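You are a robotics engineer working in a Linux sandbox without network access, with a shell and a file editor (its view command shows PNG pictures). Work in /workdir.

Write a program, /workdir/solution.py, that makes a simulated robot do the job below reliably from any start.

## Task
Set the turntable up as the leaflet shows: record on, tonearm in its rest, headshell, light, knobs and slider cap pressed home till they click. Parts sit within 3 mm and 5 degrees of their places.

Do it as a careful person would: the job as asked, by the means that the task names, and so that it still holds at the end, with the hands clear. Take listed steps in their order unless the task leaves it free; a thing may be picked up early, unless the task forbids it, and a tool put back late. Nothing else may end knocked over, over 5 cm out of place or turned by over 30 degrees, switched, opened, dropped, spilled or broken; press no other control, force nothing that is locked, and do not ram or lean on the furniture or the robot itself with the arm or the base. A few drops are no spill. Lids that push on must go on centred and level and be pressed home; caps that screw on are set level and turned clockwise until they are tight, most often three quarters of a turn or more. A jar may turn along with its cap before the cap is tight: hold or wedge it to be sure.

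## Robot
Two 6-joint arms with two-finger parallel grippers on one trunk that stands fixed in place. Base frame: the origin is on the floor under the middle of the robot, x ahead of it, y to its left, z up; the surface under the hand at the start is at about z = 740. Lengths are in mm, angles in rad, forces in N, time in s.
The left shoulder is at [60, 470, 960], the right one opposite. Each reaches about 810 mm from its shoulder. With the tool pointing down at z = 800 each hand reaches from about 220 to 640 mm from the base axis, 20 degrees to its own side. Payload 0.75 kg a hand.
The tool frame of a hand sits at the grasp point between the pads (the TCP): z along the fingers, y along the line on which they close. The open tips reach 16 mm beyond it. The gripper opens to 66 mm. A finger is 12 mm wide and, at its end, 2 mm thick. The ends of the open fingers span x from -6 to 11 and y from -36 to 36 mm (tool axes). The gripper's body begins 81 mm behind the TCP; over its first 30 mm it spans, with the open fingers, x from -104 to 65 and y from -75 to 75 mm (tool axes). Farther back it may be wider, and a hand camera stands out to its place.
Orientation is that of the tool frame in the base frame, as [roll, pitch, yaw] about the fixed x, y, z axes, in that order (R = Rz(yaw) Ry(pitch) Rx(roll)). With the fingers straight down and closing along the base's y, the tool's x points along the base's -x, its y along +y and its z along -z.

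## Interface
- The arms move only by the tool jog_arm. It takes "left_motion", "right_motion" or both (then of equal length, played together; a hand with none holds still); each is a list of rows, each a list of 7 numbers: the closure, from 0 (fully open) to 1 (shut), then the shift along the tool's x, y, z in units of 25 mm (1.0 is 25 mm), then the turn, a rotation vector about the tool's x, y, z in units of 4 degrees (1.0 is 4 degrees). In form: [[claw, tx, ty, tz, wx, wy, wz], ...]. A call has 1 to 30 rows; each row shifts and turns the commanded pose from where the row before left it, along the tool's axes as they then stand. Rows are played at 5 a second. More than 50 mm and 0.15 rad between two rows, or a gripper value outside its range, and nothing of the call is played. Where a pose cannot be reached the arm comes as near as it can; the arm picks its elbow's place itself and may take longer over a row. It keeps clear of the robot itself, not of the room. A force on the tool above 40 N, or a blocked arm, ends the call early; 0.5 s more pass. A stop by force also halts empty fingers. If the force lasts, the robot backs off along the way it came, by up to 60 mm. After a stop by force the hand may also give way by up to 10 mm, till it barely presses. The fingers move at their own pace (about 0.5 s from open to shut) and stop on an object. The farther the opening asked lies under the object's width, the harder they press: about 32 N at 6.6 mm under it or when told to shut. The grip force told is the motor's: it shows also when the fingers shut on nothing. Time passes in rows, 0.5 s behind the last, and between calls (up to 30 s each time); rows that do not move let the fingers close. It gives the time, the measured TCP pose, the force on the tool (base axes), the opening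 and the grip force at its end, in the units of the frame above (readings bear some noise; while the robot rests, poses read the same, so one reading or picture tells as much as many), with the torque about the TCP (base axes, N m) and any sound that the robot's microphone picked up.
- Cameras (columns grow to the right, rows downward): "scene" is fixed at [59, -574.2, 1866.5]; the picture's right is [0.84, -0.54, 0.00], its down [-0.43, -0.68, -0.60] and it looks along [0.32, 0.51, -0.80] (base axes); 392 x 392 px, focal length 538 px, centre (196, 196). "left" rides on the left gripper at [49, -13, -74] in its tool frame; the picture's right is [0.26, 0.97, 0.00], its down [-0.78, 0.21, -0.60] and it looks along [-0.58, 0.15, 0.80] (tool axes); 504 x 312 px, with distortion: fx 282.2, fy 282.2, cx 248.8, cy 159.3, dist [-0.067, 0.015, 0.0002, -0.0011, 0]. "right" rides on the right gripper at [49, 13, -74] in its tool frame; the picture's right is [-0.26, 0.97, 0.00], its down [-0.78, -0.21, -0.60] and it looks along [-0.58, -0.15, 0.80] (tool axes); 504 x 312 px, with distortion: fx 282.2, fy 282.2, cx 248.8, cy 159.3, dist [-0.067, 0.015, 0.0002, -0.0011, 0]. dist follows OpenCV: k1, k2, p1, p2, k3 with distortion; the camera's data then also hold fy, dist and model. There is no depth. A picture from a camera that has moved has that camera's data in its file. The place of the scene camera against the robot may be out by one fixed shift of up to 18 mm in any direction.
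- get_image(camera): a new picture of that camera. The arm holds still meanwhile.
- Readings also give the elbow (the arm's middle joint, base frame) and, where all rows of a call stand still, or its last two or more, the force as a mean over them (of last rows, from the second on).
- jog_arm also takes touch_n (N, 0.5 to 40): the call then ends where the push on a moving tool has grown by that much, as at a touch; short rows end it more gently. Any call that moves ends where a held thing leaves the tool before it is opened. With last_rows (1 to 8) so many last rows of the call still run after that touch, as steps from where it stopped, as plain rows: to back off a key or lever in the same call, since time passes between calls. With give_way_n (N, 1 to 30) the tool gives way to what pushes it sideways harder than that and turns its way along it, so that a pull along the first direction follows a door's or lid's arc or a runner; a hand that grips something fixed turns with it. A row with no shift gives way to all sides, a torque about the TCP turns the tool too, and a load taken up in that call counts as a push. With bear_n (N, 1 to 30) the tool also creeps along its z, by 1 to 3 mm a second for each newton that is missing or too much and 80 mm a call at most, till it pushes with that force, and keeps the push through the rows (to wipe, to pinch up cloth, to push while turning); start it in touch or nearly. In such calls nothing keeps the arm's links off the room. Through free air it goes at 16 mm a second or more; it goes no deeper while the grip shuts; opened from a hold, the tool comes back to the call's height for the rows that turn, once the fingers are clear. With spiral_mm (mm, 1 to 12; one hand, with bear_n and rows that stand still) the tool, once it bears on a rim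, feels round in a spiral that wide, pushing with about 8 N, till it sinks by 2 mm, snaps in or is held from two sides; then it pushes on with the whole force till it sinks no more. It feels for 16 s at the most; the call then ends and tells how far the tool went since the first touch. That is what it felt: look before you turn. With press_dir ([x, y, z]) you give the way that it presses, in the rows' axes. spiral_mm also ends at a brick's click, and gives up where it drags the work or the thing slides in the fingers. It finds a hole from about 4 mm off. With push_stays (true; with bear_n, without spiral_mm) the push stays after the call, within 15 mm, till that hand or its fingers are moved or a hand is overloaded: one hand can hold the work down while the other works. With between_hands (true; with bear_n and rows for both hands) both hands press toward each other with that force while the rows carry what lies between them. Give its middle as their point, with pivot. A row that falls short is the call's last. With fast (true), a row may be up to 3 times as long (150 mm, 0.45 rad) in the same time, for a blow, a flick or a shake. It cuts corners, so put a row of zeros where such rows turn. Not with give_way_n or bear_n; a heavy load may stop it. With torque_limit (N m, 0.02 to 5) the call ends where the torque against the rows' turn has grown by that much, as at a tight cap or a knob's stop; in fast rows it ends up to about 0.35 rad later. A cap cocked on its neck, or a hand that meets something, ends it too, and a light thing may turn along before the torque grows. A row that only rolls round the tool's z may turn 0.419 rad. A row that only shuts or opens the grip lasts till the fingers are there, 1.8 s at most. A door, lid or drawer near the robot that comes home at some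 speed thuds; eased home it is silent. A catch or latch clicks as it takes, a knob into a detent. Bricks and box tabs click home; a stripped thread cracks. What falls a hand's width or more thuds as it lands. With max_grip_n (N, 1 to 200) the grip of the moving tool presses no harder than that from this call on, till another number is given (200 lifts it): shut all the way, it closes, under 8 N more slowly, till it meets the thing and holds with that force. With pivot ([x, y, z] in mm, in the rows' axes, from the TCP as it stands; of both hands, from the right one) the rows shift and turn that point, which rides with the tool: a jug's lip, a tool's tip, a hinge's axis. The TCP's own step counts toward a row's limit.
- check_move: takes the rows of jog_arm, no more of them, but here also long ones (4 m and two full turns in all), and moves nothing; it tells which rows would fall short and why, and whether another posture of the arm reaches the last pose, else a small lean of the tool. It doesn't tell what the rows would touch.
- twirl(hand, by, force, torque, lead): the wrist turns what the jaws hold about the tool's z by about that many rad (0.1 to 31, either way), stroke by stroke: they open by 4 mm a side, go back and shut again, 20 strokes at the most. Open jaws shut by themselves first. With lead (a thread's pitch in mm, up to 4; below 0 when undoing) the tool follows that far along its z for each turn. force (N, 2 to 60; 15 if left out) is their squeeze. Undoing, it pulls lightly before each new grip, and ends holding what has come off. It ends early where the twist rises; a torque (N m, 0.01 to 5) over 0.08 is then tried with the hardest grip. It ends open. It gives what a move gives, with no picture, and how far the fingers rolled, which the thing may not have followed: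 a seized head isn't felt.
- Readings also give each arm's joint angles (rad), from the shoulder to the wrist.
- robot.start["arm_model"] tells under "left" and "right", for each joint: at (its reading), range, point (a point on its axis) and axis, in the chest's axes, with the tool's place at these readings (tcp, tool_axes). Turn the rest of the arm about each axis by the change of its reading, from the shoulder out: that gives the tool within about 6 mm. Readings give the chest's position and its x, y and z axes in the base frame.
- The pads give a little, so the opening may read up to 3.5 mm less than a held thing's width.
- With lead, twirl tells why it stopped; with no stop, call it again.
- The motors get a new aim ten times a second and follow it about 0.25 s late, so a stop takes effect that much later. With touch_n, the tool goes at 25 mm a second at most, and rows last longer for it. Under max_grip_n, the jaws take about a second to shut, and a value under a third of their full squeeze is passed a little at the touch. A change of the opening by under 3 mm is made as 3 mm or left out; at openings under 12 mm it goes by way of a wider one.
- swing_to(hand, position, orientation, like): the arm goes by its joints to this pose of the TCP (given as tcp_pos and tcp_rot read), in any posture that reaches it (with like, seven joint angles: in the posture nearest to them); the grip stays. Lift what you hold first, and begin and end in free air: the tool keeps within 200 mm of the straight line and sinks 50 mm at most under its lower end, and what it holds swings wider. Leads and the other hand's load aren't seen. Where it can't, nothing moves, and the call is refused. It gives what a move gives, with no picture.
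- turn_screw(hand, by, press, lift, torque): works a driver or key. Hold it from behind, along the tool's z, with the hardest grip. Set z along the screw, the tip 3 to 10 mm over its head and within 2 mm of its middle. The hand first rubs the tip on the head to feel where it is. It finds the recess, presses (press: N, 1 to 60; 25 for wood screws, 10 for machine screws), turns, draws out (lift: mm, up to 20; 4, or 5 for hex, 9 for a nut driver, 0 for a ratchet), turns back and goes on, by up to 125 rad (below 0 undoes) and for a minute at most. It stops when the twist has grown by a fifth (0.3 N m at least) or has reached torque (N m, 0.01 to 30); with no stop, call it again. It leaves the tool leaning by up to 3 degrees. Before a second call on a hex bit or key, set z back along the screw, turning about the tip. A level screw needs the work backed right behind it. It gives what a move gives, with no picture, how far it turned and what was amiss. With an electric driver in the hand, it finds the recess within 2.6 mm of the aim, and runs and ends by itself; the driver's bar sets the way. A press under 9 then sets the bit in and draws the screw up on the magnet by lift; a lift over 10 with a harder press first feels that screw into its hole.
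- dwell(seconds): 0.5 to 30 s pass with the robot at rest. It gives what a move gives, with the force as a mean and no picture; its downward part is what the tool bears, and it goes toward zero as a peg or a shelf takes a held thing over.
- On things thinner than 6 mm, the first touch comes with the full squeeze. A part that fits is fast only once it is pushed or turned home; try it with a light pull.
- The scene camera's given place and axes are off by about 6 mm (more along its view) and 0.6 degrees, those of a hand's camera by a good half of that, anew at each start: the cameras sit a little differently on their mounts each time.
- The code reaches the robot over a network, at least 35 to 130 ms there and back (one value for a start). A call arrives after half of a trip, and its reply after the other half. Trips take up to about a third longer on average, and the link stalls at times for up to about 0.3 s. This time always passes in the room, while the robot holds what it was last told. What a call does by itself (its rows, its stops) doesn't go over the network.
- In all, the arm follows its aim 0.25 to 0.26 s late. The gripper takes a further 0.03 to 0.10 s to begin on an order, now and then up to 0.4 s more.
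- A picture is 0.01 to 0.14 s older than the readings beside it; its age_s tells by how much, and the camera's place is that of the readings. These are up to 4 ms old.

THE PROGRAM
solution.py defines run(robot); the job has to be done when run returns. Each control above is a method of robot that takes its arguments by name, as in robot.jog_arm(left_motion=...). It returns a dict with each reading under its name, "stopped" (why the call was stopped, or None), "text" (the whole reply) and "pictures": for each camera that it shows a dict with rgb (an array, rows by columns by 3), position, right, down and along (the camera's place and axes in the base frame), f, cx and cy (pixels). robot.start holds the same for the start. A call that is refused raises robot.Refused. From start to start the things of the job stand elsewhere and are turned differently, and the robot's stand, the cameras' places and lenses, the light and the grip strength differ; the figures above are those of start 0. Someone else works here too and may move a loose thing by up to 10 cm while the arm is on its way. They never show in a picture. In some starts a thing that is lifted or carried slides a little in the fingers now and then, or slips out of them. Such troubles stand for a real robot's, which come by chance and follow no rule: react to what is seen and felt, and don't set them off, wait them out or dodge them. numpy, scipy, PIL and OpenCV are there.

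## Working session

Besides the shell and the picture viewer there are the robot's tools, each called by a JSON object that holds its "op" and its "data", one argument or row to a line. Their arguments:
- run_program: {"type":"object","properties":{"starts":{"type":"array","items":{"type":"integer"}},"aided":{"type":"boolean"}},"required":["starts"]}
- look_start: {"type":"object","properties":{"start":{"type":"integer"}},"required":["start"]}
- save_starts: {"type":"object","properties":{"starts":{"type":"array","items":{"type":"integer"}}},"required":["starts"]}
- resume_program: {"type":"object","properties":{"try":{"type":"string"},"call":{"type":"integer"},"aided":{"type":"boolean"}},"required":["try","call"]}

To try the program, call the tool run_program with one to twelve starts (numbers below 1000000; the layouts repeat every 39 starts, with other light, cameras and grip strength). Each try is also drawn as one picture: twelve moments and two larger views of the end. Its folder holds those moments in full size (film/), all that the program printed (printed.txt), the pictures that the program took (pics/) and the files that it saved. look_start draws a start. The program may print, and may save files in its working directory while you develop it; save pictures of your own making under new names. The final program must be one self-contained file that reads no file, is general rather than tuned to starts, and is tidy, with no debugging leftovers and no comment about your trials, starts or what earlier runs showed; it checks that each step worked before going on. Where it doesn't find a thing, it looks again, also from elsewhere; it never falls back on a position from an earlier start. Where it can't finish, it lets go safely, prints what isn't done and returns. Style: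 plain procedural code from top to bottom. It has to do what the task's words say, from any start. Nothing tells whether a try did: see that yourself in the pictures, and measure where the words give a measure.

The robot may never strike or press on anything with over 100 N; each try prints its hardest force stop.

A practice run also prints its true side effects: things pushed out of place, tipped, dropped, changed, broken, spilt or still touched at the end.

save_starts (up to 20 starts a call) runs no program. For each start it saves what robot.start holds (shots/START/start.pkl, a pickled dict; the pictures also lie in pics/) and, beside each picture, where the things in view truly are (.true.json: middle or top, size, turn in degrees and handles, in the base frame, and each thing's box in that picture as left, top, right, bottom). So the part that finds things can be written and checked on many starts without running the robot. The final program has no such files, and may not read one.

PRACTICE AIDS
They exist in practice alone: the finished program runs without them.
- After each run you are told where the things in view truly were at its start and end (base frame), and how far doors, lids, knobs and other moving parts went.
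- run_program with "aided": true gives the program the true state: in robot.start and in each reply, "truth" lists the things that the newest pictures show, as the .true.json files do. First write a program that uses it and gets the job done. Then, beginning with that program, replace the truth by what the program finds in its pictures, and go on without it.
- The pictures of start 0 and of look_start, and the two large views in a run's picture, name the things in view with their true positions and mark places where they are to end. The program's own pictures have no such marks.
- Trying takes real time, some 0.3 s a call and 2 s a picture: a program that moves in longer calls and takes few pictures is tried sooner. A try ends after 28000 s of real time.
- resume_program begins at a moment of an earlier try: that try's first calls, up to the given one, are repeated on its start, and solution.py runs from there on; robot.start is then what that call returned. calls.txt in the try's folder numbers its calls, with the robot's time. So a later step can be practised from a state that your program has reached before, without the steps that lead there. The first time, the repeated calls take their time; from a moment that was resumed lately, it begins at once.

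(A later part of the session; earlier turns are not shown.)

```bash
cd /workdir; cat src/40_kin.py src/50_move.py src/55_travel.py
```

```text
# ---------------------------------------------------------------- the arms' geometry

def link_frames(hand, q, true=True):
    """The frames of the six links and of the tool: as they truly stand, or as the motors read."""
    q = np.asarray(q, float) * JOINT_SIGNS[hand]
    errors = ARMS[hand].error_poses if true else [np.eye(4)] * 7
    T, frames = shift(SHOULDERS[hand]) @ errors[0], []
    for j, (offset, (a, b)) in enumerate(LINKS):
        joint = np.tile(shift(offset), q.shape[:-1] + (1, 1))
        joint[..., a, a] = joint[..., b, b] = np.cos(q[..., j])
        joint[..., b, a], joint[..., a, b] = np.sin(q[..., j]), -np.sin(q[..., j])
        T = T @ joint @ errors[j + 1]
        frames.append(T)
    return np.stack(frames + [T @ shift(0, 0, HAND_LENGTH)], -3)


def tool_pose(hand, q=None, true=True):
    return link_frames(hand, ARMS[hand].q if q is None else q, true)[..., 6, :, :]


def joint_axes(hand, frames):
    axes = np.stack([frames[..., j, :3, axis] for j, axis in enumerate(JOINT_AXES)], -2)
    return axes * JOINT_SIGNS[hand][:, None]


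def jacobian(hand, q, point=(0, 0, 0)):
    """How a point of the tool moves and turns with each joint, in the robot's axes."""
    frames = link_frames(hand, q)
    axes = joint_axes(hand, frames)
    lever = (frames[..., 6:, :3, :] @ np.r_[point, 1]) - frames[..., :6, :3, 3]
    return np.swapaxes(np.concatenate([np.cross(axes, lever), axes], -1), -1, -2)


def gap_between(A, B, point=(0, 0, 0)):
    """The shift of a point and the turn that lead from pose A to pose B, in the outer axes."""
    return np.r_[apply(B, point) - apply(A, point), step_of(B @ inv(A))[3:]]


def rough_joints(hand, T, wrist_side):
    """Joint readings for tool poses, good to a few mm, with the wrist bent to one side; NaN out of reach."""
    arm = ARMS[hand]
    T = inv(shift(SHOULDERS[hand]) @ arm.error_poses[0]) @ T
    x, y, z = np.moveaxis(T[..., :3, 3] - HAND_LENGTH * T[..., :3, 2], -1, 0)
    upper, fore = norm(LINKS[2][0]), norm(LINKS[3][0])
    crook = np.arctan2(LINKS[2][0][0], LINKS[2][0][2])
    cosine = (x * x + y * y + z * z - upper ** 2 - fore ** 2) / (2 * upper * fore)
    bend = np.where(np.abs(cosine) < np.cos(LEAST_BEND), np.arccos(np.clip(cosine, -1, 1)), np.nan)
    waist = np.arctan2(y, x)
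    lean = np.arctan2(np.hypot(x, y), z) - np.arctan2(fore * np.sin(bend), upper + fore * np.cos(bend))
    c, s = np.cos(lean + bend), np.sin(lean + bend)
    forearm_axes = np.array([[np.cos(waist) * c, np.sin(waist) * c, -s], [-np.sin(waist), np.cos(waist), 0 * s],
                             [np.cos(waist) * s, np.sin(waist) * s, c]])
    M = np.einsum("ij...,...jk->ik...", forearm_axes, T[..., :3, :3])
    q = np.stack([waist, lean - crook, bend + crook, np.arctan2(wrist_side * M[1, 2], wrist_side * M[0, 2]),
                  wrist_side * np.arccos(np.clip(M[2, 2], -1, 1)),
                  np.arctan2(wrist_side * M[2, 1], -wrist_side * M[2, 0])], -1)
    return (q - arm.errors[range(1, 7), 3 + JOINT_AXES]) * JOINT_SIGNS[hand]


def exact_joints(hand, T, q):
    """The joint readings near q at which the tool stands at T."""
    scale = np.repeat([1, 200], 3)
    for _ in range(4):
        J = jacobian(hand, q) * scale[:, None]
        step = np.linalg.solve(J.T @ J + np.eye(6), J.T @ (gap_between(tool_pose(hand, q), T) * scale))
        q = q + step * min(1, 0.3 / (np.abs(step).max() + 1e-9))
    return q


def joint_room(hand, q):
    """How far the joints are from their limits and the wrist from standing straight."""
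    low, high = ARMS[hand].limits.T
    room = np.minimum(np.minimum(q - low, high - q).min(-1), np.abs(q[..., 4]) - 0.15)
    return np.nan_to_num(room, nan=-1)


def sag(hand, q):
    """How far the joints give under the arm's own weight."""
    frames = link_frames(hand, q)
    axes, torque = joint_axes(hand, frames), 0
    for link, mass, middle in MASSES:
        lever = frames[..., link, None, :3, :] @ np.r_[middle, 1] - frames[..., :6, :3, 3]
        torque = torque - 9.81e-3 * mass * np.cross(axes, lever)[..., 2] * (np.arange(6) <= link)
    return torque * SAG


def camera_pose(hand):
    """Where the camera truly sits in the tool's frame."""
    return ARMS[hand].camera @ ARMS[hand].error_poses[7]


def sighting_slopes(hand, q, stand):
    """How the seen pose of a stand of the base (or of the fingers, for None) changes with the unknowns."""
    frames = link_frames(hand, q)
    eye = frames[6] @ camera_pose(hand)
    thing = frames[6] if stand is None else JOB.stands[stand]
    arm_slopes = np.zeros((6, 2, 8, 6))
    for k, frame in enumerate([shift(SHOULDERS[hand]), *frames[:6], eye]):
        if stand is not None or k == 7:
            arm_slopes[:, list(ARMS).index(hand), k] = -carry_matrix(inv(thing) @ frame)
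    stand_slopes = np.zeros((6, len(JOB.stands), 3))
    if stand is not None:
        stand_slopes[:, stand] = np.eye(6)[:, [0, 1, 5]]
    noise = carry_matrix(inv(thing) @ frames[6]) * np.repeat([0.15, 0.0005], 3)
    return inv(eye) @ thing, np.c_[arm_slopes.reshape(6, -1), stand_slopes.reshape(6, -1)], noise @ noise.T


def calibrate():
    """Fits the errors of the arms' mounts, links and cameras to all sightings of the fingers and of the base."""
    weights = 1 / np.r_[np.tile(ERROR_SPREADS.ravel(), 2), np.tile([30, 30, 0.15], len(JOB.stands))] ** 2
    for turn in range(4):
        errors = np.ravel([arm.errors for arm in ARMS.values()])
        H, pull = np.diag(weights), -weights * np.r_[errors, np.zeros(3 * len(JOB.stands))]
        for s in JOB.sightings:
            expected, A, noise = sighting_slopes(s["hand"], s["q"], s["stand"])
            miss = step_of(inv(s["T"]) @ expected)
            W = np.linalg.inv(np.linalg.inv(s["information"] + 1e-6 * np.eye(6)) + noise)
            s["misfit"] = miss @ W @ miss
            W = W / (1 + s["misfit"] / 30) if turn > 1 else W
            H, pull = H + A.T @ W @ A, pull - A.T @ W @ miss
        step = np.linalg.solve(H, pull)
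        for arm, change in zip(ARMS.values(), step[:len(errors)].reshape(2, 8, 6)):
            arm.errors = arm.errors + change
            arm.error_poses = [step_pose(e) for e in arm.errors]
        JOB.stands = [T @ step_pose([dx, dy, 0, 0, 0, yaw])
                      for T, (dx, dy, yaw) in zip(JOB.stands, step[len(errors):].reshape(-1, 3))]
    JOB.doubt = np.linalg.inv(H)


# ---------------------------------------------------------------- moving the arms

def read_pose(reply, hand):
    return pose(Rotation.from_euler("xyz", reply[hand + "_tcp_rot"]).as_matrix(), reply[hand + "_tcp_pos"])


def listen(reply):
    """Notes when the part that is being fitted has clicked home."""
    if "snap" in str(reply.get("heard")):
        JOB.clicked.add(JOB.part)
    return reply


def take_readings(reply):
    """Notes a reply. The joint readings are coarse, so they are fused with the finer pose reading."""
    for hand, arm in ARMS.items():
        q = np.delete(reply[hand + "_joint angles"], 2)
        J, weights = jacobian(hand, q), np.repeat([1 / 0.1 ** 2, 1 / 0.001 ** 2], 3)
        miss = gap_between(tool_pose(hand, q, true=False), read_pose(reply, hand))
        arm.q = q + np.linalg.solve((J.T * weights) @ J + np.eye(6) / 0.00055 ** 2, (J.T * weights) @ miss)
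        arm.width = reply[hand + "_gripper_width"]
        arm.force = np.array(reply.get(hand + "_mean force", reply[hand + "_ft_force"]))
    JOB.reply = reply
    return listen(reply)


def play(hand, aims, rest=3):
    """Sends the arm through joint aims, one row each, and lets it come to rest. Tells why it was stopped, if it was."""
    arm = ARMS[hand]
    poses = tool_pose(hand, np.array([arm.aim, *aims]), true=False)
    steps = [step_of(inv(a) @ b) / ROW_UNITS for a, b in zip(poses, poses[1:])] + rest * [np.zeros(6)]
    rows = [[float(arm.claw), *step.tolist()] for step in steps]
    for first in range(0, len(rows), 30):
        try:
            reply = take_readings(JOB.robot.jog_arm(**{hand + "_motion": rows[first:first + 30]}))
        except JOB.robot.Refused as refusal:
            reply = dict(stopped=str(refusal))
        if reply["stopped"]:
            break
    if reply["stopped"]:
        arm.aim, arm.aim_is_sure = arm.q - sag(hand, arm.q), False
    elif len(aims):
        arm.aim = aims[-1]
    return reply["stopped"]


def aim_for(hand, q, way):
    """The aim that brings the joints to q when they go the given way: it leads them by their sag and friction."""
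    return q - sag(hand, q) - ARMS[hand].bias + FRICTION * way


def learn_bias(hand, before, way):
    """Notes what sag and friction leave unexplained in the joints that have just moved the way they were driven."""
    arm = ARMS[hand]
    slipped = ((arm.q - before) * way > 0.002) & arm.aim_is_sure
    arm.bias = np.clip(arm.bias + 0.55 * slipped * (aim_for(hand, arm.q, way) - arm.aim), -0.03, 0.03)


def glide(hand, T, pace=12, rest=3, free=True):
    """Moves the tool straight to T at about pace mm a row. If it is free of any touch, the joints' bias is learnt."""
    arm = ARMS[hand]
    start, path = tool_pose(hand), [arm.q]
    gap = gap_between(start, T)
    count = int(max(norm(gap[:3]) / pace, norm(gap[3:]) / 0.07)) + 1
    for share in np.arange(1, count + 1) / count:
        path.append(exact_joints(hand, between(start, T, share), path[-1]))
    path = np.array(path)
    if joint_room(hand, path[-1]) < -0.1 or norm(gap_between(tool_pose(hand, path[-1]), T)[:3]) > 4:
        raise Setback("a pose is out of reach")
    ways = np.tanh(np.diff(path, axis=0) * count / 0.0015)
    if play(hand, aim_for(hand, path[1:], ways), rest):
        raise Setback("the hand was stopped")
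    if free:
        learn_bias(hand, path[0], ways[-1])


def settle(hand, T, point, within, axis=np.zeros(3), tries=6, free=True):
    """Nudges the tool till the given point of it lies where T has it. Small misses along the axis don't count."""
    arm = ARMS[hand]
    for attempt in range(tries + 1):
        gap = gap_between(tool_pose(hand), T, point)
        gap[:3] -= axis * np.clip(gap[:3] @ axis, -1, 1)
        if norm(gap[:3]) < within and norm(gap[3:]) < 0.02 or attempt == tries:
            return norm(gap[:3])
        J = jacobian(hand, arm.q, point) * np.repeat([1, 40], 3)[:, None]
        damping = np.diag([15, 15, 15, 90, 90, 20]) ** 2
        step = 0.8 * np.linalg.solve(J.T @ J + damping, J.T @ (gap * np.repeat([1, 40], 3)))
        way, before = np.sign(step) * (np.abs(step) * norm(J.T) > 0.2), arm.q
        aim = aim_for(hand, arm.q + step, 0.85 * way)
        aim = np.where(way * (aim - arm.aim) < np.abs(step), arm.aim + step * np.abs(way), aim)
        if play(hand, [aim], rest=2):
            raise Setback("the hand was stopped")
        if free:
            learn_bias(hand, before, way)


def swing(hand, q, halvings=3):
    """Moves the arm by its joints to the readings q, in stretches that each keep close to a straight line."""
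    arm = ARMS[hand]
    arm.retreat = None
    aim = np.clip(aim_for(hand, q, np.tanh((q - arm.q) / 0.05)), *arm.limits.T)
    path = tool_pose(hand, np.linspace(arm.aim, aim, 9), true=False)
    at = path[:, :3, 3]
    curved = norm(at - np.linspace(at[0], at[-1], 9)).max() > 110 or at[:, 2].min() < at[[0, -1], 2].min() - 30
    if halvings and curved:
        middles = arm.q + np.outer([0.5, 0.4, 0.6, 0.3, 0.7, 0.2, 0.8], q - arm.q)
        swing(hand, middles[np.minimum(np.abs(middles[:, 4]), 0.3).argmax()], halvings - 1)
        swing(hand, q, halvings - 1)
        return
    try:
        stopped = take_readings(JOB.robot.swing_to(
            hand=hand, position=at[-1].tolist(), like=np.insert(aim, 2, 0).tolist(),
            orientation=Rotation.from_matrix(path[-1, :3, :3]).as_euler("xyz").tolist()))["stopped"]
    except JOB.robot.Refused:
        trace("swing refused", q=arm.q, to=q)
        stopped = play(hand, np.linspace(arm.aim, aim, int(np.abs(aim - arm.aim).sum() / 0.06) + 2)[1:])
    arm.aim, arm.aim_is_sure = aim, not stopped and np.abs(arm.q - q).max() < 0.25
    if not arm.aim_is_sure:
        arm.aim = arm.q - sag(hand, arm.q)
        raise Setback("a swing went astray")


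def withdraw(hand):
    """Takes a hand back out of close quarters, by the way that was noted for it."""
    arm = ARMS[hand]
    if arm.retreat is not None:
        T, arm.retreat = arm.retreat, None
        glide(hand, T, pace=6, free=False)


def set_opening(hand, width):
    claw = float(np.clip(1 - width / FULL_OPENING, 0, 1))
    if claw != ARMS[hand].claw:
        ARMS[hand].claw = claw
        play(hand, [], rest=3)


def take_picture(hand):
    """A picture of a hand's camera, with the camera's true place."""
    return make_view(hand, listen(JOB.robot.get_image(camera=hand))["pictures"][hand])


def make_view(hand, picture):
    arm = ARMS[hand]
    rgb = np.asarray(picture["rgb"])
    return dict(hand=hand, q=arm.q, width=arm.width, rgb=rgb, image=rgb.astype(np.float32), f=picture["f"],
                fy=picture.get("fy", picture["f"]), cx=picture["cx"] - 0.5, cy=picture["cy"] - 0.5,
                dist=np.array(picture.get("dist", np.zeros(5)), float), T=tool_pose(hand) @ camera_pose(hand),
                shows_base=False)


def wake_up(robot):
    """Sets up what is known about the arms from the start's readings."""
    JOB.robot, JOB.sightings, JOB.stands, JOB.seated, JOB.part, JOB.handled = robot, [], [], {}, None, set()
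    JOB.clicked, JOB.ends_known, JOB.last_seen, JOB.failed_turns, JOB.towed = set(), set(), {}, [], {}
    JOB.setbacks, JOB.false_alarms, JOB.weight_in_doubt = Counter(), 0, False
    JOB.evidence, JOB.bare_table, JOB.table_colour = {}, np.zeros((0, 2)), 140 * TABLE_TINT
    for notes in (PLACES, STOWAGE, THINGS):
        notes.clear()
    for hand in SHOULDERS:
        picture = robot.start["pictures"][hand]
        eye = pose(squared_up(np.c_[picture["right"], picture["down"], picture["along"]]), picture["position"])
        ARMS[hand] = SimpleNamespace(
            limits=np.delete(robot.start["arm_model"][hand]["range"], 2, 0), errors=np.zeros((8, 6)),
            error_poses=[np.eye(4)] * 8, camera=inv(read_pose(robot.start, hand)) @ eye,
            claw=0.0, bias=np.zeros(6), aim_is_sure=False, held=None, hold=None, retreat=None, mishaps=0)
    take_readings(robot.start)
    for hand, arm in ARMS.items():
        arm.aim = arm.q - sag(hand, arm.q)


# ---------------------------------------------------------------- keeping clear of things

def clearance(centres, radii, skip=(), table=True):
    """For each set of spheres, the least gap to the table, the robot's trunk and the things on the table."""
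    x, y, z = np.moveaxis(centres, -1, 0)
    trunk = np.minimum(np.hypot(np.maximum(x - TRUNK_FRONT, 0), np.maximum(np.abs(y) - 350, 0)),
                       np.hypot(np.maximum(x - STAND_FRONT, 0), np.maximum(z - STAND_TOP, 0)))
    gaps = np.minimum(z - TABLE * table - radii, 5 * (trunk - radii))
    radii = np.broadcast_to(radii, gaps.shape)
    for name, T in PLACES.items():
        if name not in skip:
            form, local = SHAPES[name], apply(inv(T), centres)
            near = norm(local - form["middle"]) - radii < form["radius"] + 30
            local, sizes, least = local[near], radii[near], gaps[near]
            for s in form["solids"] if len(local) else ():
                close = norm(local - s["middle"]) - sizes < s["radius"] + 30
                least[close] = np.minimum(least[close], distance_to(s, local[close]) - sizes[close])
            gaps[near] = least
    return np.minimum(gaps.min(-1), 30)


def hand_clearance(hand, poses, width, skip=()):
    spheres = hand_spheres(hand, width)
    return clearance(spheres[:, :3] @ np.swapaxes(poses[:, :3, :3], 1, 2) + poses[:, None, :3, 3], spheres[:, 3], skip)


def forearm_centres(frames):
    return frames[:, 2, None, :3, 3] + frames[:, 2, None, :3, 2] * np.arange(0, 300, 50)[:, None]


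def arm_spheres(hand, q):
    """The centres and radii of spheres round the forearm, the hand and what it holds."""
    arm, frames = ARMS[hand], link_frames(hand, q)
    spheres = hand_spheres(hand, arm.width)
    if arm.held:
        points = SHAPES[arm.held]["points"]
        points = points[np.unique(np.round(points / 12), axis=0, return_index=True)[1]]
        spheres = np.vstack([spheres, np.c_[apply(arm.hold, points), np.zeros(len(points))]])
    centres = spheres[:, :3] @ np.swapaxes(frames[:, 6, :3, :3], 1, 2) + frames[:, 6, None, :3, 3]
    return np.concatenate([centres, forearm_centres(frames)], 1), np.r_[spheres[:, 3], np.full(6, FOREARM_RADIUS)]


def arm_clearance(hand, q):
    """The least gap round an arm for each set of joint readings, the other arm included."""
    centres, radii = arm_spheres(hand, q)
    others, sizes = arm_spheres(OTHER[hand], ARMS[OTHER[hand]].q[None])
    others, sizes = others[0, sizes > 15], sizes[sizes > 15]
    apart = (norm(centres[:, ::3, None] - others) - radii[::3, None] - sizes).min((1, 2)) - 15
    return np.minimum(clearance(centres, radii), apart)


def swing_is_clear(hand, a, b, ends):
    """Whether a swing keeps its distance. Near the given ends (place, gap) of the way it may pass closer."""
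    path = np.linspace(a, b, int(np.abs(b - a).max() / 0.04) + 3)
    at = tool_pose(hand, path)[:, :3, 3]
    wanted = np.min([np.full(len(at), 22.0)] + [gap - 2 + 0.25 * norm(at - place) for place, gap in ends], 0)
    return all((arm_clearance(hand, path[k::4]) > wanted[k::4]).all() for k in (2, 0, 1, 3) if k < len(path))


def raised(hand, q):
    """Postures above the given one, the lowest first."""
    T = tool_pose(hand, q)
    for size in (0.12, 0.25, 0.45, 0.7):
        yield from (q + size * np.array([0, -1, elbow, 0, 0, 0]) for elbow in (0.5, 0, 1))
        yield from (exact_joints(hand, moved(T, size * np.array([ahead, 0, 400])), q) for ahead in (0, 200))


def find_way(hand, goal):
    """Joint readings to swing through on the way to the goal, or None."""
    start = ARMS[hand].q
    pair = np.array([start, goal])
    ends = list(zip(tool_pose(hand, pair)[:, :3, 3], arm_clearance(hand, pair)))
    known = {}

    def is_clear(a, b):
        key = a.tobytes(), b.tobytes()
        if key not in known:
            known[key] = (b is goal or joint_room(hand, b) > 0.03) and swing_is_clear(hand, a, b, ends)
        return known[key]

    if is_clear(start, goal):
        return [goal]
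    firsts, middles, lasts = (list(raised(hand, q)) for q in (start, pair.mean(0), goal))
    ways = [[q] for trio in zip(middles, lasts, firsts) for q in trio]
    firsts = list(islice((q for q in firsts[::-1] if is_clear(start, q)), 6))[::-1] + [start]
    lasts = list(islice((q for q in lasts[::-1] if joint_room(hand, q) > 0.03 and is_clear(q, goal)), 6))[::-1]
    ways += [list(two) for two in product(firsts, lasts)]
    rng = np.random.default_rng(len(JOB.failed_turns))
    ways += [[firsts[rng.integers(len(firsts))], middles[10] + rng.normal(0, 0.4, 6), lasts[rng.integers(len(lasts))]]
             for _ in range(60 * bool(lasts))]
    for way in ways:
        stops = [start, *way, goal]
        if all(is_clear(a, b) for a, b in zip(stops, stops[1:])):
            return stops[1:]
    return None


def parking_joints(hand):
    """A posture high up and to the side, with the hand turned about as it is now."""
    q = ARMS[hand].q
    return np.array([-0.1, -0.55, 1.75, 0, 1.45, np.clip(q[5], -2.6, 2.6)])


def travel(hand, goal):
    """Takes an arm to the joint readings, round the things on the table. The other arm makes room if it has to."""
    way = find_way(hand, goal)
    other = OTHER[hand]
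    if way is None and ARMS[other].retreat is None and norm(ARMS[other].q - parking_joints(other)) > 0.2:
        for q in find_way(other, parking_joints(other)) or []:
            swing(other, q)
        way = find_way(hand, goal)
    if way is None:
        raise Setback("no clear way for the arm")
    for q in way:
        swing(hand, q)


def go_to(hand, T, like):
    travel(hand, exact_joints(hand, T, like))
    play(hand, [], rest=3)


def park(hand):
    if norm(ARMS[hand].q - parking_joints(hand)) > 0.2:
        travel(hand, parking_joints(hand))


def tool_turn(azimuth, tilt, spin):
    """A tool that leans from straight down toward the azimuth. With no spin its camera is on the near side."""
    return rz(azimuth) @ ry(180 - tilt) @ rz(spin)


def go_to_best(hand, poses, costs, gap):
    """Takes the tool to the cheapest pose that is in reach and has the gap round it. Gives that pose, or None."""
    q = np.vstack([rough_joints(hand, poses, side) for side in (1, -1)])
    costs = np.tile(costs, 2) + 0.15 * np.abs(q - ARMS[hand].q).sum(1) + 0.3 * np.abs(q[:, 3])
    order = np.argsort(costs)
    order = order[joint_room(hand, q[order]) > 0.1][:400]
    free = (k for k in order if arm_clearance(hand, q[k][None])[0] > gap)
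    for k in islice(free, 8):
        with suppress(Setback):
            go_to(hand, poses[k % len(poses)], q[k])
            return poses[k % len(poses)]
    return None


def go_to_view(hand, target, distance, turns, costs):
    """Takes the camera to the cheapest free view of the target, with one of the given turns of the tool."""
    spot = apply(camera_pose(hand), distance * VIEW_AIM)
    return go_to_best(hand, np.array([pose(R, target - R @ spot) for R in turns]), costs, 20) is not None


def downward_turns(hand, target):
    """Turns of the tool with which a hand may work at a point."""
    azimuth = heading(target - SHOULDERS[hand])
    return np.array([tool_turn(azimuth + a, tilt, spin)
                     for a, tilt, spin in product(range(-40, 41, 20), range(0, 61, 10), range(0, 360, 30))])


def nearer_first(point):
    return sorted(ARMS, key=lambda hand: -point[1] * SHOULDERS[hand][1])


def watch(hand, target, distance, line=-UP):
    """Takes an empty hand's camera to a view of the target that is as nearly along the line as can be."""
    turns = downward_turns(hand, target)
    costs = 4 * norm(turns @ camera_pose(hand)[:3, :3] @ VIEW_AIM - unit(line))
    there = go_to_view(hand, target, distance, turns, costs)
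    if there and hand_clearance(hand, tool_pose(hand)[None], FULL_OPENING)[0] > 10:
        set_opening(hand, FULL_OPENING)
    return there
```

```bash
cd /workdir; cat src/80_handle.py
```

```text
# ---------------------------------------------------------------- picking up and putting down

def check_hold(hand):
    """Makes sure that the part is still between the fingers. Gives a picture, and whether it shows how the part sits."""
    if ARMS[hand].width < EMPTY_WIDTH:
        raise Setback(f"the {ARMS[hand].held} has left the fingers")
    view = take_picture(hand)
    return view, sight_held(view, hand)


def reach_for(leg):
    """Takes an open hand to just short of the start of a leg, and gives its picture from there."""
    park(OTHER[leg.hand])
    if leg.start.opening < ARMS[leg.hand].width:
        set_opening(leg.hand, leg.start.opening)
    go_to(leg.hand, leg.start.tool @ shift(0, 0, -STANDOFF), leg.start.back)
    set_opening(leg.hand, leg.start.opening)
    return take_picture(leg.hand)


def is_cornered(leg):
    """Whether fingers that met a part askew have it by its corners, instead of having turned it."""
    return leg.start.askew and ARMS[leg.hand].width + PAD_GIVE > leg.width + 2


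def take_hold(name, leg):
    """Shuts the fingers on a thing at its noted place. Gives how it then sits in the hand."""
    hand, arm, stance = leg.hand, ARMS[leg.hand], leg.start
    T = PLACES[name] @ inv(stance.pose) @ stance.tool
    if norm(T[:3, 3] - stance.tool[:3, 3]) > 12 or angle_between(T, stance.tool) > 15:
        raise Setback(f"the {name} has been moved")
    arm.retreat = T @ shift(0, 0, -STANDOFF)
    glide(hand, T @ shift(0, 0, -16), pace=8)
    settle(hand, T @ shift(0, 0, -16), TIP, 1.8, T[:3, 2])
    glide(hand, T, pace=5)
    if gap_between(tool_pose(hand), T, TIP)[:3] @ T[:3, 2] > 5:
        raise Setback(f"the fingers met something on the way to the {name}")
    settle(hand, T, TIP, 1.3)
    trace("settled", miss=gap_between(tool_pose(hand), T, TIP))
    set_opening(hand, 0)
    trace("shut", width=arm.width, wanted=leg.width, miss=gap_between(tool_pose(hand), T, TIP))
    if arm.width < EMPTY_WIDTH or not -4.5 < arm.width + PAD_GIVE - leg.width < (12 if stance.askew else 4.5):
        set_opening(hand, stance.opening)
        raise Setback(f"the fingers didn't shut on the {name} as they should")
    return inv(tool_pose(hand)) @ (PLACES[name] if is_cornered(leg) else T @ stance.hold)


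def pick_up(name, leg):
    hand, arm, view = leg.hand, ARMS[leg.hand], reach_for(leg)
    PLACES[name] = leg.start.pose
    sight_lying(view, name)
    arm.hold = take_hold(name, leg)
    arm.held, arm.retreat = name, moved(tool_pose(hand), leg.start.leave)
    forget(name)
    JOB.handled.add(name)
    arm.mishaps = 2 if is_cornered(leg) else 0
    withdraw(hand)
    check_hold(hand)


def ease_off(hand):
    """Takes away the push that a hand has built up."""
    arm = ARMS[hand]
    play(hand, np.linspace(arm.aim, aim_for(hand, arm.q, 0), 5)[1:])


def note_release(hand):
    """Notes that what a hand holds now lies where the hand has it."""
    arm = ARMS[hand]
    JOB.ends_known.add(arm.held)
    PLACES[arm.held], JOB.evidence[arm.held], arm.held = tool_pose(hand) @ arm.hold, 0, None


def back_away(hand, opening):
    """Opens the fingers and draws them back."""
    set_opening(hand, opening)
    ARMS[hand].retreat = tool_pose(hand) @ shift(0, 0, -STANDOFF)
    withdraw(hand)


def let_go(hand, opening):
    ease_off(hand)
    note_release(hand)
    back_away(hand, opening)


def lower_onto_table(hand, T, opening):
    ARMS[hand].retreat = tool_pose(hand)
    glide(hand, moved(T, 4 * UP), pace=6)
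    glide(hand, moved(T, -1.5 * UP), pace=3, free=False)
    trace("down", miss=gap_between(tool_pose(hand), T, TIP))
    let_go(hand, opening)


def set_down(name, leg):
    """Stands a part on the table, to take it anew."""
    hand, stance = leg.hand, leg.end
    go_to(hand, moved(stance.tool, stance.leave), stance.away)
    check_hold(hand)
    lower_onto_table(hand, stance.pose @ inv(ARMS[hand].hold), stance.opening)
    sight_lying(take_picture(hand), name)


def put_aside(hand):
    """Puts what a hand holds down on a free spot, whichever way up."""
    arm = ARMS[hand]
    points = np.vstack([apply(arm.hold, SHAPES[arm.held]["points"]), finger_shape(arm.width + 12)["points"]])
    spots = free_spots(arm.held, np.vstack([circle_points(share * SHAPES[arm.held]["radius"], 0) for share in (0.4, 1)]))
    middle = apply(arm.hold, SHAPES[arm.held]["middle"])
    poses = np.array([pose(R, spot - R @ middle * [1, 1, 0] + (32 - (points @ R[2]).min()) * UP)
                      for spot in spots for R in downward_turns(hand, spot)]).reshape(-1, 4, 4)
    T = go_to_best(hand, poses, 5 * poses[:, 2, 2] + 5 * np.abs(poses[:, 2, 1]), 15)
    if T is None:
        raise Setback(f"there is no room to put the {arm.held} down")
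    lower_onto_table(hand, moved(T, -29 * UP), arm.width + 12)


def drag(hand, end):
    """Takes the tool and the thing that it has hold of to the end pose, pulling harder for as long as it lags."""
    arm, start, scale = ARMS[hand], tool_pose(hand), np.repeat([1, 80], 3)
    whole, force, done = gap_between(start, end) * scale, 0, 0
    step = 6 / norm(whole)
    for _ in range(30):
        q = exact_joints(hand, between(start, end, min(done + step, 1)), arm.q)
        pull = force * (unit(whole[:3]) + 0.3 * UP) @ jacobian(hand, q, TIP)[:3]
        aim = aim_for(hand, q, np.tanh((q - arm.q) / 0.002)) + COMPLIANCE * pull
        if joint_room(hand, q) < 0 or play(hand, np.linspace(arm.aim, aim, 3)[1:], rest=2):
            break
        before, done = done, gap_between(start, tool_pose(hand)) * scale @ whole / (whole @ whole)
        force += 2.5 * (done - before < step / 3)
        trace("tow", done=100 * done, n=force, miss=gap_between(tool_pose(hand), between(start, end, done)), force=arm.force)
        if done > 1 - step / 2 or force > 30:
            break


def tow(thing, goal, leg):
    """Takes hold of the base or the rack and slides it to the goal."""
    hand, view = leg.hand, reach_for(leg)
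    if thing == "base":
        sight_base(view)
    else:
        with suppress(Missing):
            sight_lying(view, thing)
    before, hold = PLACES[thing], take_hold(thing, leg)
    drag(hand, goal @ inv(leg.start.pose) @ tool_pose(hand))
    ease_off(hand)
    T = tool_pose(hand) @ hold
    note_slid(thing, pose(rz(heading(T[:3, 0])), [*T[:2, 3], TABLE]))
    back_away(hand, leg.start.opening)
    if thing == "base":
        JOB.weight_in_doubt = "counterweight" in JOB.seated
        add_stand(PLACES["base"])
        calibrate()
        look_for_base(PLACES["base"][:3, 3])
    way = (PLACES[thing] - before)[:3, 3]
    trace("towed", thing=thing, wanted=(goal - before)[:3, 3], way=way, turn=wrap(heading(PLACES[thing][:3, 0]) - heading(before[:3, 0])))
    if norm(way) < 5 and angle_between(PLACES[thing], before) < 5:
        raise Setback(f"the {thing} didn't slide")
    JOB.towed[thing] = JOB.towed.get(thing, 0) + way


# ---------------------------------------------------------------- seating the parts

def seat_frame(view, name, base):
    """The base as seen in a picture, shifted by as much as the part that takes the named one sits off its place."""
    host = PARTS[name].host
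    if host not in JOB.seated:
        return base
    nominal, T = PARTS[host].seat, base @ JOB.seated[host]
    doubt, tilt = (0.7, 0.004) if PARTS[host].round else (0.4, 0.025)
    found = measure(view, host, T, T @ shift(0, 0, 8), [doubt, doubt, 0.4, tilt, tilt, 0.012], tries=600)
    actual = inv(base) @ found.T if found.good else JOB.seated[host]
    trace("host", change=step_of(inv(nominal) @ actual))
    return base @ (shift(actual[:3, 3] - nominal[:3, 3]) if PARTS[host].round else actual @ inv(nominal))


def come_close(hand, entry, way, nose, hover):
    """Comes up to the entry in steps that all go the same way, so that no joint has to turn back at the end."""
    ARMS[hand].retreat = moved(entry, -way * max(hover + 4, (entry - tool_pose(hand))[:3, 3] @ way))
    for left in (0.5 * hover, 0):
        glide(hand, moved(entry, -way * left), pace=4)
    settle(hand, entry, nose, 0.7, way, tries=10)
    trace("close", miss=gap_between(tool_pose(hand), entry, nose))


def wiggle(hand, T, nose, way, radius):
    """Bears lightly on a rim at T while the nose twists and rubs across the hole, each time in a new direction."""
    q, steps = exact_joints(hand, T, ARMS[hand].q), np.arange(29)
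    J = jacobian(hand, q, nose)
    spots = radius * np.sin(steps * np.pi / 4)[:, None] * np.c_[np.cos(0.14 * steps), np.sin(0.14 * steps)]
    moves = np.c_[spots @ np.linalg.svd(way[None])[2][1:], np.outer(0.012 * radius * np.sin(steps * np.pi / 7), way)]
    path = q + moves @ np.linalg.pinv(J).T
    aims = aim_for(hand, path[1:], np.tanh(np.diff(path, axis=0) / 0.0007))
    play(hand, aims + COMPLIANCE * (4 * way @ J[:3]), rest=2)


def push_in(hand, T, nose, way, slack):
    """Slides a part onto its seat at T, a few mm at a time, till no more than the slack is left."""
    def left():
        return gap_between(tool_pose(hand), T, nose)[:3] @ way

    radii = [1.6, 2.2, 3, 4, 5][:2 if JOB.part == "light" and not ARMS[hand].mishaps else 5]
    while left() > slack and JOB.part not in JOB.clicked:
        goal = max(left() - 6, 0)
        glide(hand, moved(T, -way * goal), pace=3, free=False)
        if left() > max(goal + 2.5, slack):
            trace("stuck", goal=goal, left=left(), miss=gap_between(tool_pose(hand), moved(T, -way * left()), nose))
            if not radii:
                raise Setback("the part doesn't go in")
            if left() < 5:
                slack = 5
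            wiggle(hand, moved(T, -way * left()), nose, way, radii.pop(0))
    trace("in", left=left(), miss=gap_between(tool_pose(hand), T, nose))


def press(hand, T, point, way, most, lean=np.zeros(3)):
    """Pushes harder step by step, keeping the point in line with T, till something clicks or gives way."""
    arm = ARMS[hand]
    for force in np.arange(2.5, most + 1, 2.5):
        J, gap = jacobian(hand, arm.q, point), gap_between(tool_pose(hand), T, point)
        left = gap[:3] @ way
        if JOB.part in JOB.clicked or left < -4:
            break
        gap[:3] -= left * way
        step = COMPLIANCE * (2.5 * (way + lean) @ J[:3]) + 0.6 * np.linalg.pinv(J) @ gap
        if play(hand, arm.aim + np.outer([0.5, 1], step), rest=3):
            break
    trace("press", n=force, left=gap_between(tool_pose(hand), T, point)[:3] @ way, miss=gap_between(tool_pose(hand), T, point), force=arm.force)


def bear_down(hand, tops, prices, force):
    """Presses with the shut fingertips on the best of some points of the base's frame. Tells whether it reached one."""
    set_opening(hand, 0)
    base, turns = PLACES["base"], downward_turns(hand, apply(PLACES["base"], tops[0]))
    poses = np.array([pose(R, top + 12 * UP - R @ TIP) for top in apply(base, tops) for R in turns])
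    costs = np.repeat(prices, len(turns)) + 8 * poses[:, 2, 2] + 4 * np.abs(poses[:, 2, 1])
    over = go_to_best(hand, poses, costs, 6)
    if over is None:
        return False
    T = moved(sight_base(take_picture(hand)) @ inv(base) @ over, -12 * UP)
    come_close(hand, moved(T, 4 * UP), -UP, TIP, 8)
    glide(hand, moved(T, -UP), pace=3, free=False)
    press(hand, T, TIP, -UP, force)
    return True


def lift_off(hand):
    if ARMS[hand].retreat is not None:
        ease_off(hand)
        withdraw(hand)


def press_from_above(name):
    """Presses a part that stands on its seat home with the shut fingertips."""
    top = apply(JOB.seated[name], (0, 0, SHAPES[name]["points"][:, 2].max()))
    for hand in nearer_first(PLACES[name][:3, 3]):
        park(OTHER[hand])
        if bear_down(hand, [top], [0], 32.5):
            lift_off(hand)
            return
    raise Setback(f"no hand reaches the top of the {name}")


def trim_weight(hand, T, way):
    """Slides the counterweight along its stub till the camera sees it at its place."""
    for _ in range(8):
        view = check_hold(hand)[0]
        base = seat_frame(view, "counterweight", sight_base(view))
        left = ((base @ PARTS["counterweight"].seat)[:3, 3] - (tool_pose(hand) @ ARMS[hand].hold)[:3, 3]) @ way
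        trace("trim", left=left)
        if abs(left) < 0.9:
            break
        goal = moved(T, way * ((tool_pose(hand)[:3, 3] - T[:3, 3]) @ way + left))
        settle(hand, goal, apply(ARMS[hand].hold, (0, 0, 0)), 0.7, tries=5, free=False)


def plug_headshell(hand, T, nose, way):
    """Presses the headshell home while the other hand keeps the base from sliding."""
    other = OTHER[hand]
    bear_down(other, BRACE_SPOTS, np.abs(BRACE_SPOTS[:, 0] - PIVOT[0]) / 60, 17.5)
    press(hand, T, nose, way, 27.5, lean=-0.25 * UP)
    ease_off(hand)
    lift_off(other)
    if "headshell" not in JOB.clicked:
        raise Setback("the headshell didn't click")


def sight_seated(view, name):
    """Checks a part that has been let go on its seat, and notes it as a piece of the turntable."""
    base, part = sight_base(view), PARTS[name]
    found = measure(view, name, PLACES[name], shift(PLACES[name][:3, 3]), [2, 2, 2, 0.04, 0.04, 0.04])
    off, turn = off_seat(name, found.T, base), heading((inv(base @ part.seat) @ found.T)[:3, 0])
    line = unit((found.T - view["T"])[:3, 3]) @ base[:3, :3]
    trace("result", off=off, tilt=np.degrees(np.arccos(min(1, abs((base @ part.seat)[:3, 2] @ found.T[:3, 2])))))
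    if found.count > 25 and found.support < 0.45:
        raise Missing(name)
    if norm(off - 0.6 * (off @ line) * line) > (12 if part.clicks else 4.5) or name == "tonearm" and abs(turn) > 5:
        PLACES[name] = found.T
        raise Setback(f"the {name} is off its place")
    slides = name == "counterweight" or part.clicks and name not in JOB.clicked
    JOB.evidence.pop(name)
    JOB.seated[name] = moved(part.seat, slides * (off @ part.way) * part.way) @ pose(rz(turn))
    note_base(PLACES["base"])


def weight_error():
    """How far along its stub the counterweight sits from its place."""
    return off_seat("counterweight", JOB.seated["counterweight"], np.eye(4))[1]


def nudge_weight():
    """Slides the counterweight along its stub till a close look shows it in place. Tells whether it is in reach."""
    name, part = "counterweight", PARTS["counterweight"]
    stop = make_stop(name, part.holds, seat_poses(name), np.zeros(3))
    leg = next(iter(best_route(name, [stop, stop], part.widths, part.costs)[1]), None)
    if not leg:
        return False
    hand, seat = leg.hand, inv(PLACES["base"]) @ leg.start.pose
    view = reach_for(leg)
    for tries_left in (3, 2, 1, 0):
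        base = sight_base(view)
        found = measure(view, name, base @ part.seat, shift((base @ part.seat)[:3, 3]), [2.5, 2.5, 2, 0.03, 0.03, 0.03])
        if found.count > 25 and found.support < 0.45:
            raise Missing(name)
        error = off_seat(name, found.T, base)[1] if found.good else 0
        trace("nudge", error=error)
        JOB.seated[name] = shift(0, error, 0) @ part.seat
        if abs(error) < 1.4 or not tries_left:
            return True
        PLACES[name] = base @ shift(0, error, 0) @ seat
        take_hold(name, leg)
        with suppress(Setback):
            settle(hand, moved(tool_pose(hand), -error * base[:3, 1]), TIP, 0.5, free=False)
        ease_off(hand)
        back_away(hand, leg.start.opening)
        view = take_picture(hand)


def check_base(hand):
    """The base's pose, as seen by the hand that brings a part or, if that sees too little of it, by the other one."""
    view = take_picture(hand)
    base = sight_base(view)
    if view["shows_base"]:
        return base
    ARMS[hand].retreat = tool_pose(hand)
    for view in views_of(apply(PLACES["base"], [(110, 0, 0), (-110, 0, 0)])[:, :2], 320):
        sight_base(view)
        if view["shows_base"]:
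            break
    return PLACES["base"]


def watch_from_aside(hand, name):
    """Brings the other camera up to look across a hand's sight line, if that is needed. Tells whether it is there."""
    arm, tool = ARMS[hand], tool_pose(hand)
    target, across = apply(tool @ arm.hold, PARTS[name].nose), tool[:3, 1]
    squint = tool[:3, :3] @ ry(SIGHT_SLANT)[:, 2] @ PLACES["base"][:3, :3] @ PARTS[name].way
    across = across * np.sign(across @ (target - SHOULDERS[OTHER[hand]]))
    arm.retreat = tool
    return (abs(squint) < 0.55 or arm.mishaps > 0) and watch(OTHER[hand], target, 230, across - UP)


def sight_at_seat(hand, name, aside):
    """Measures how a part sits in the hand, and gives the frame of its seat."""
    side_view = take_picture(OTHER[hand]) if aside else None
    side_base = sight_base(side_view) if aside else None
    view, seen = check_hold(hand)
    base = sight_base(view)
    if not (aside and sight_from_aside(side_view, hand, side_base @ inv(base) @ tool_pose(hand)) or seen):
        raise Setback(f"the {name} isn't in the fingers as it should be")
    return seat_frame(view, name, base)


def seat_part(name, leg):
    hand, arm, stance, part = leg.hand, ARMS[leg.hand], leg.end, PARTS[name]
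    seat, hover = inv(PLACES["base"]) @ stance.pose, inv(PLACES["base"]) @ moved(stance.tool, stance.leave)
    go_to(hand, PLACES["base"] @ hover @ shift(0, 0, -25), stance.away)
    glide(hand, check_base(hand) @ hover, pace=8)
    aside = watch_from_aside(hand, name)
    base = sight_at_seat(hand, name, aside)
    T, way, nose = base @ seat @ inv(arm.hold), base[:3, :3] @ part.way, apply(arm.hold, part.nose)
    come_close(hand, moved(T, -way * (part.engaged + 1.5)), way, nose, min(part.hover, 12) - 1.5)
    push_in(hand, T, nose, way, min(part.engaged - 3.5, 7.5) if part.clicks else 2.5)
    if name == "counterweight":
        trim_weight(hand, T, way)
    elif name == "headshell" and name not in JOB.clicked:
        plug_headshell(hand, T, nose, way)
    else:
        press(hand, T, nose, way, 27.5 if part.clicks else 5)
    if part.clicks and name not in JOB.clicked:
        base = sight_at_seat(hand, name, aside)
        if norm(np.cross(gap_between(tool_pose(hand) @ arm.hold, base @ seat, part.nose)[:3], way)) > 3:
            raise Setback(f"the {name} went in beside its place")
    let_go(hand, stance.opening)
    sight_seated(take_picture(hand), name)
    if name == "counterweight" and abs(weight_error()) > 1.6:
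        nudge_weight()


def lay_disc(name, leg):
    """Lowers a disc over the spindle, guided by the other hand's camera."""
    hand, arm, stance, part = leg.hand, ARMS[leg.hand], leg.end, PARTS[name]
    watcher, middle = OTHER[hand], apply(inv(PLACES["base"]) @ stance.pose, (0, 0, 1))

    def look(sizes):
        view = take_picture(watcher)
        base = seat_frame(view, name, sight_base(view))
        found = measure(view, name, tool_pose(hand) @ arm.hold, tool_pose(hand) @ shift(0, 0, 85), sizes)
        if not found.good:
            found = measure(view, name, tool_pose(hand) @ arm.hold, tool_pose(hand), [5, 1, 5, 0.06, 0.25, 0.06], 8000)
        trace("disc", change=step_of(inv(tool_pose(hand)) @ found.T @ inv(arm.hold)), off=(inv(base @ part.seat) @ found.T)[:3, 3])
        if not found.good:
            raise Setback(f"the {name} isn't in the fingers as it should be")
        arm.hold = inv(tool_pose(hand)) @ found.T
        hole = apply(arm.hold, (0, 0, 1))
        return moved(stance.tool, apply(base, middle) - apply(stance.tool, hole)), hole

    go_to(hand, moved(stance.tool, stance.leave + 25 * UP), stance.away)
    glide(hand, moved(stance.tool, stance.leave), pace=8)
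    check_hold(hand)
    arm.retreat = tool_pose(hand)
    if not watch(watcher, apply(PLACES["base"], (-30, 5, DECK + 40)), 270):
        raise Setback("the spindle can't be watched")
    T, hole = look([4, 2, 4, 0.04, 0.01, 0.04])
    come_close(hand, moved(T, UP * (part.engaged + 1.5)), -UP, hole, 10)
    T, hole = look([1, 1, 1, 0.01, 0.01, 0.01])
    settle(hand, moved(T, UP * (part.engaged + 1.5)), hole, 0.6, UP, tries=10)
    push_in(hand, T, hole, -UP, 3.5)
    let_go(hand, 14)
    PLACES[name] = PLACES["base"] @ part.seat
    sight_seated(take_picture(watcher), name)
```

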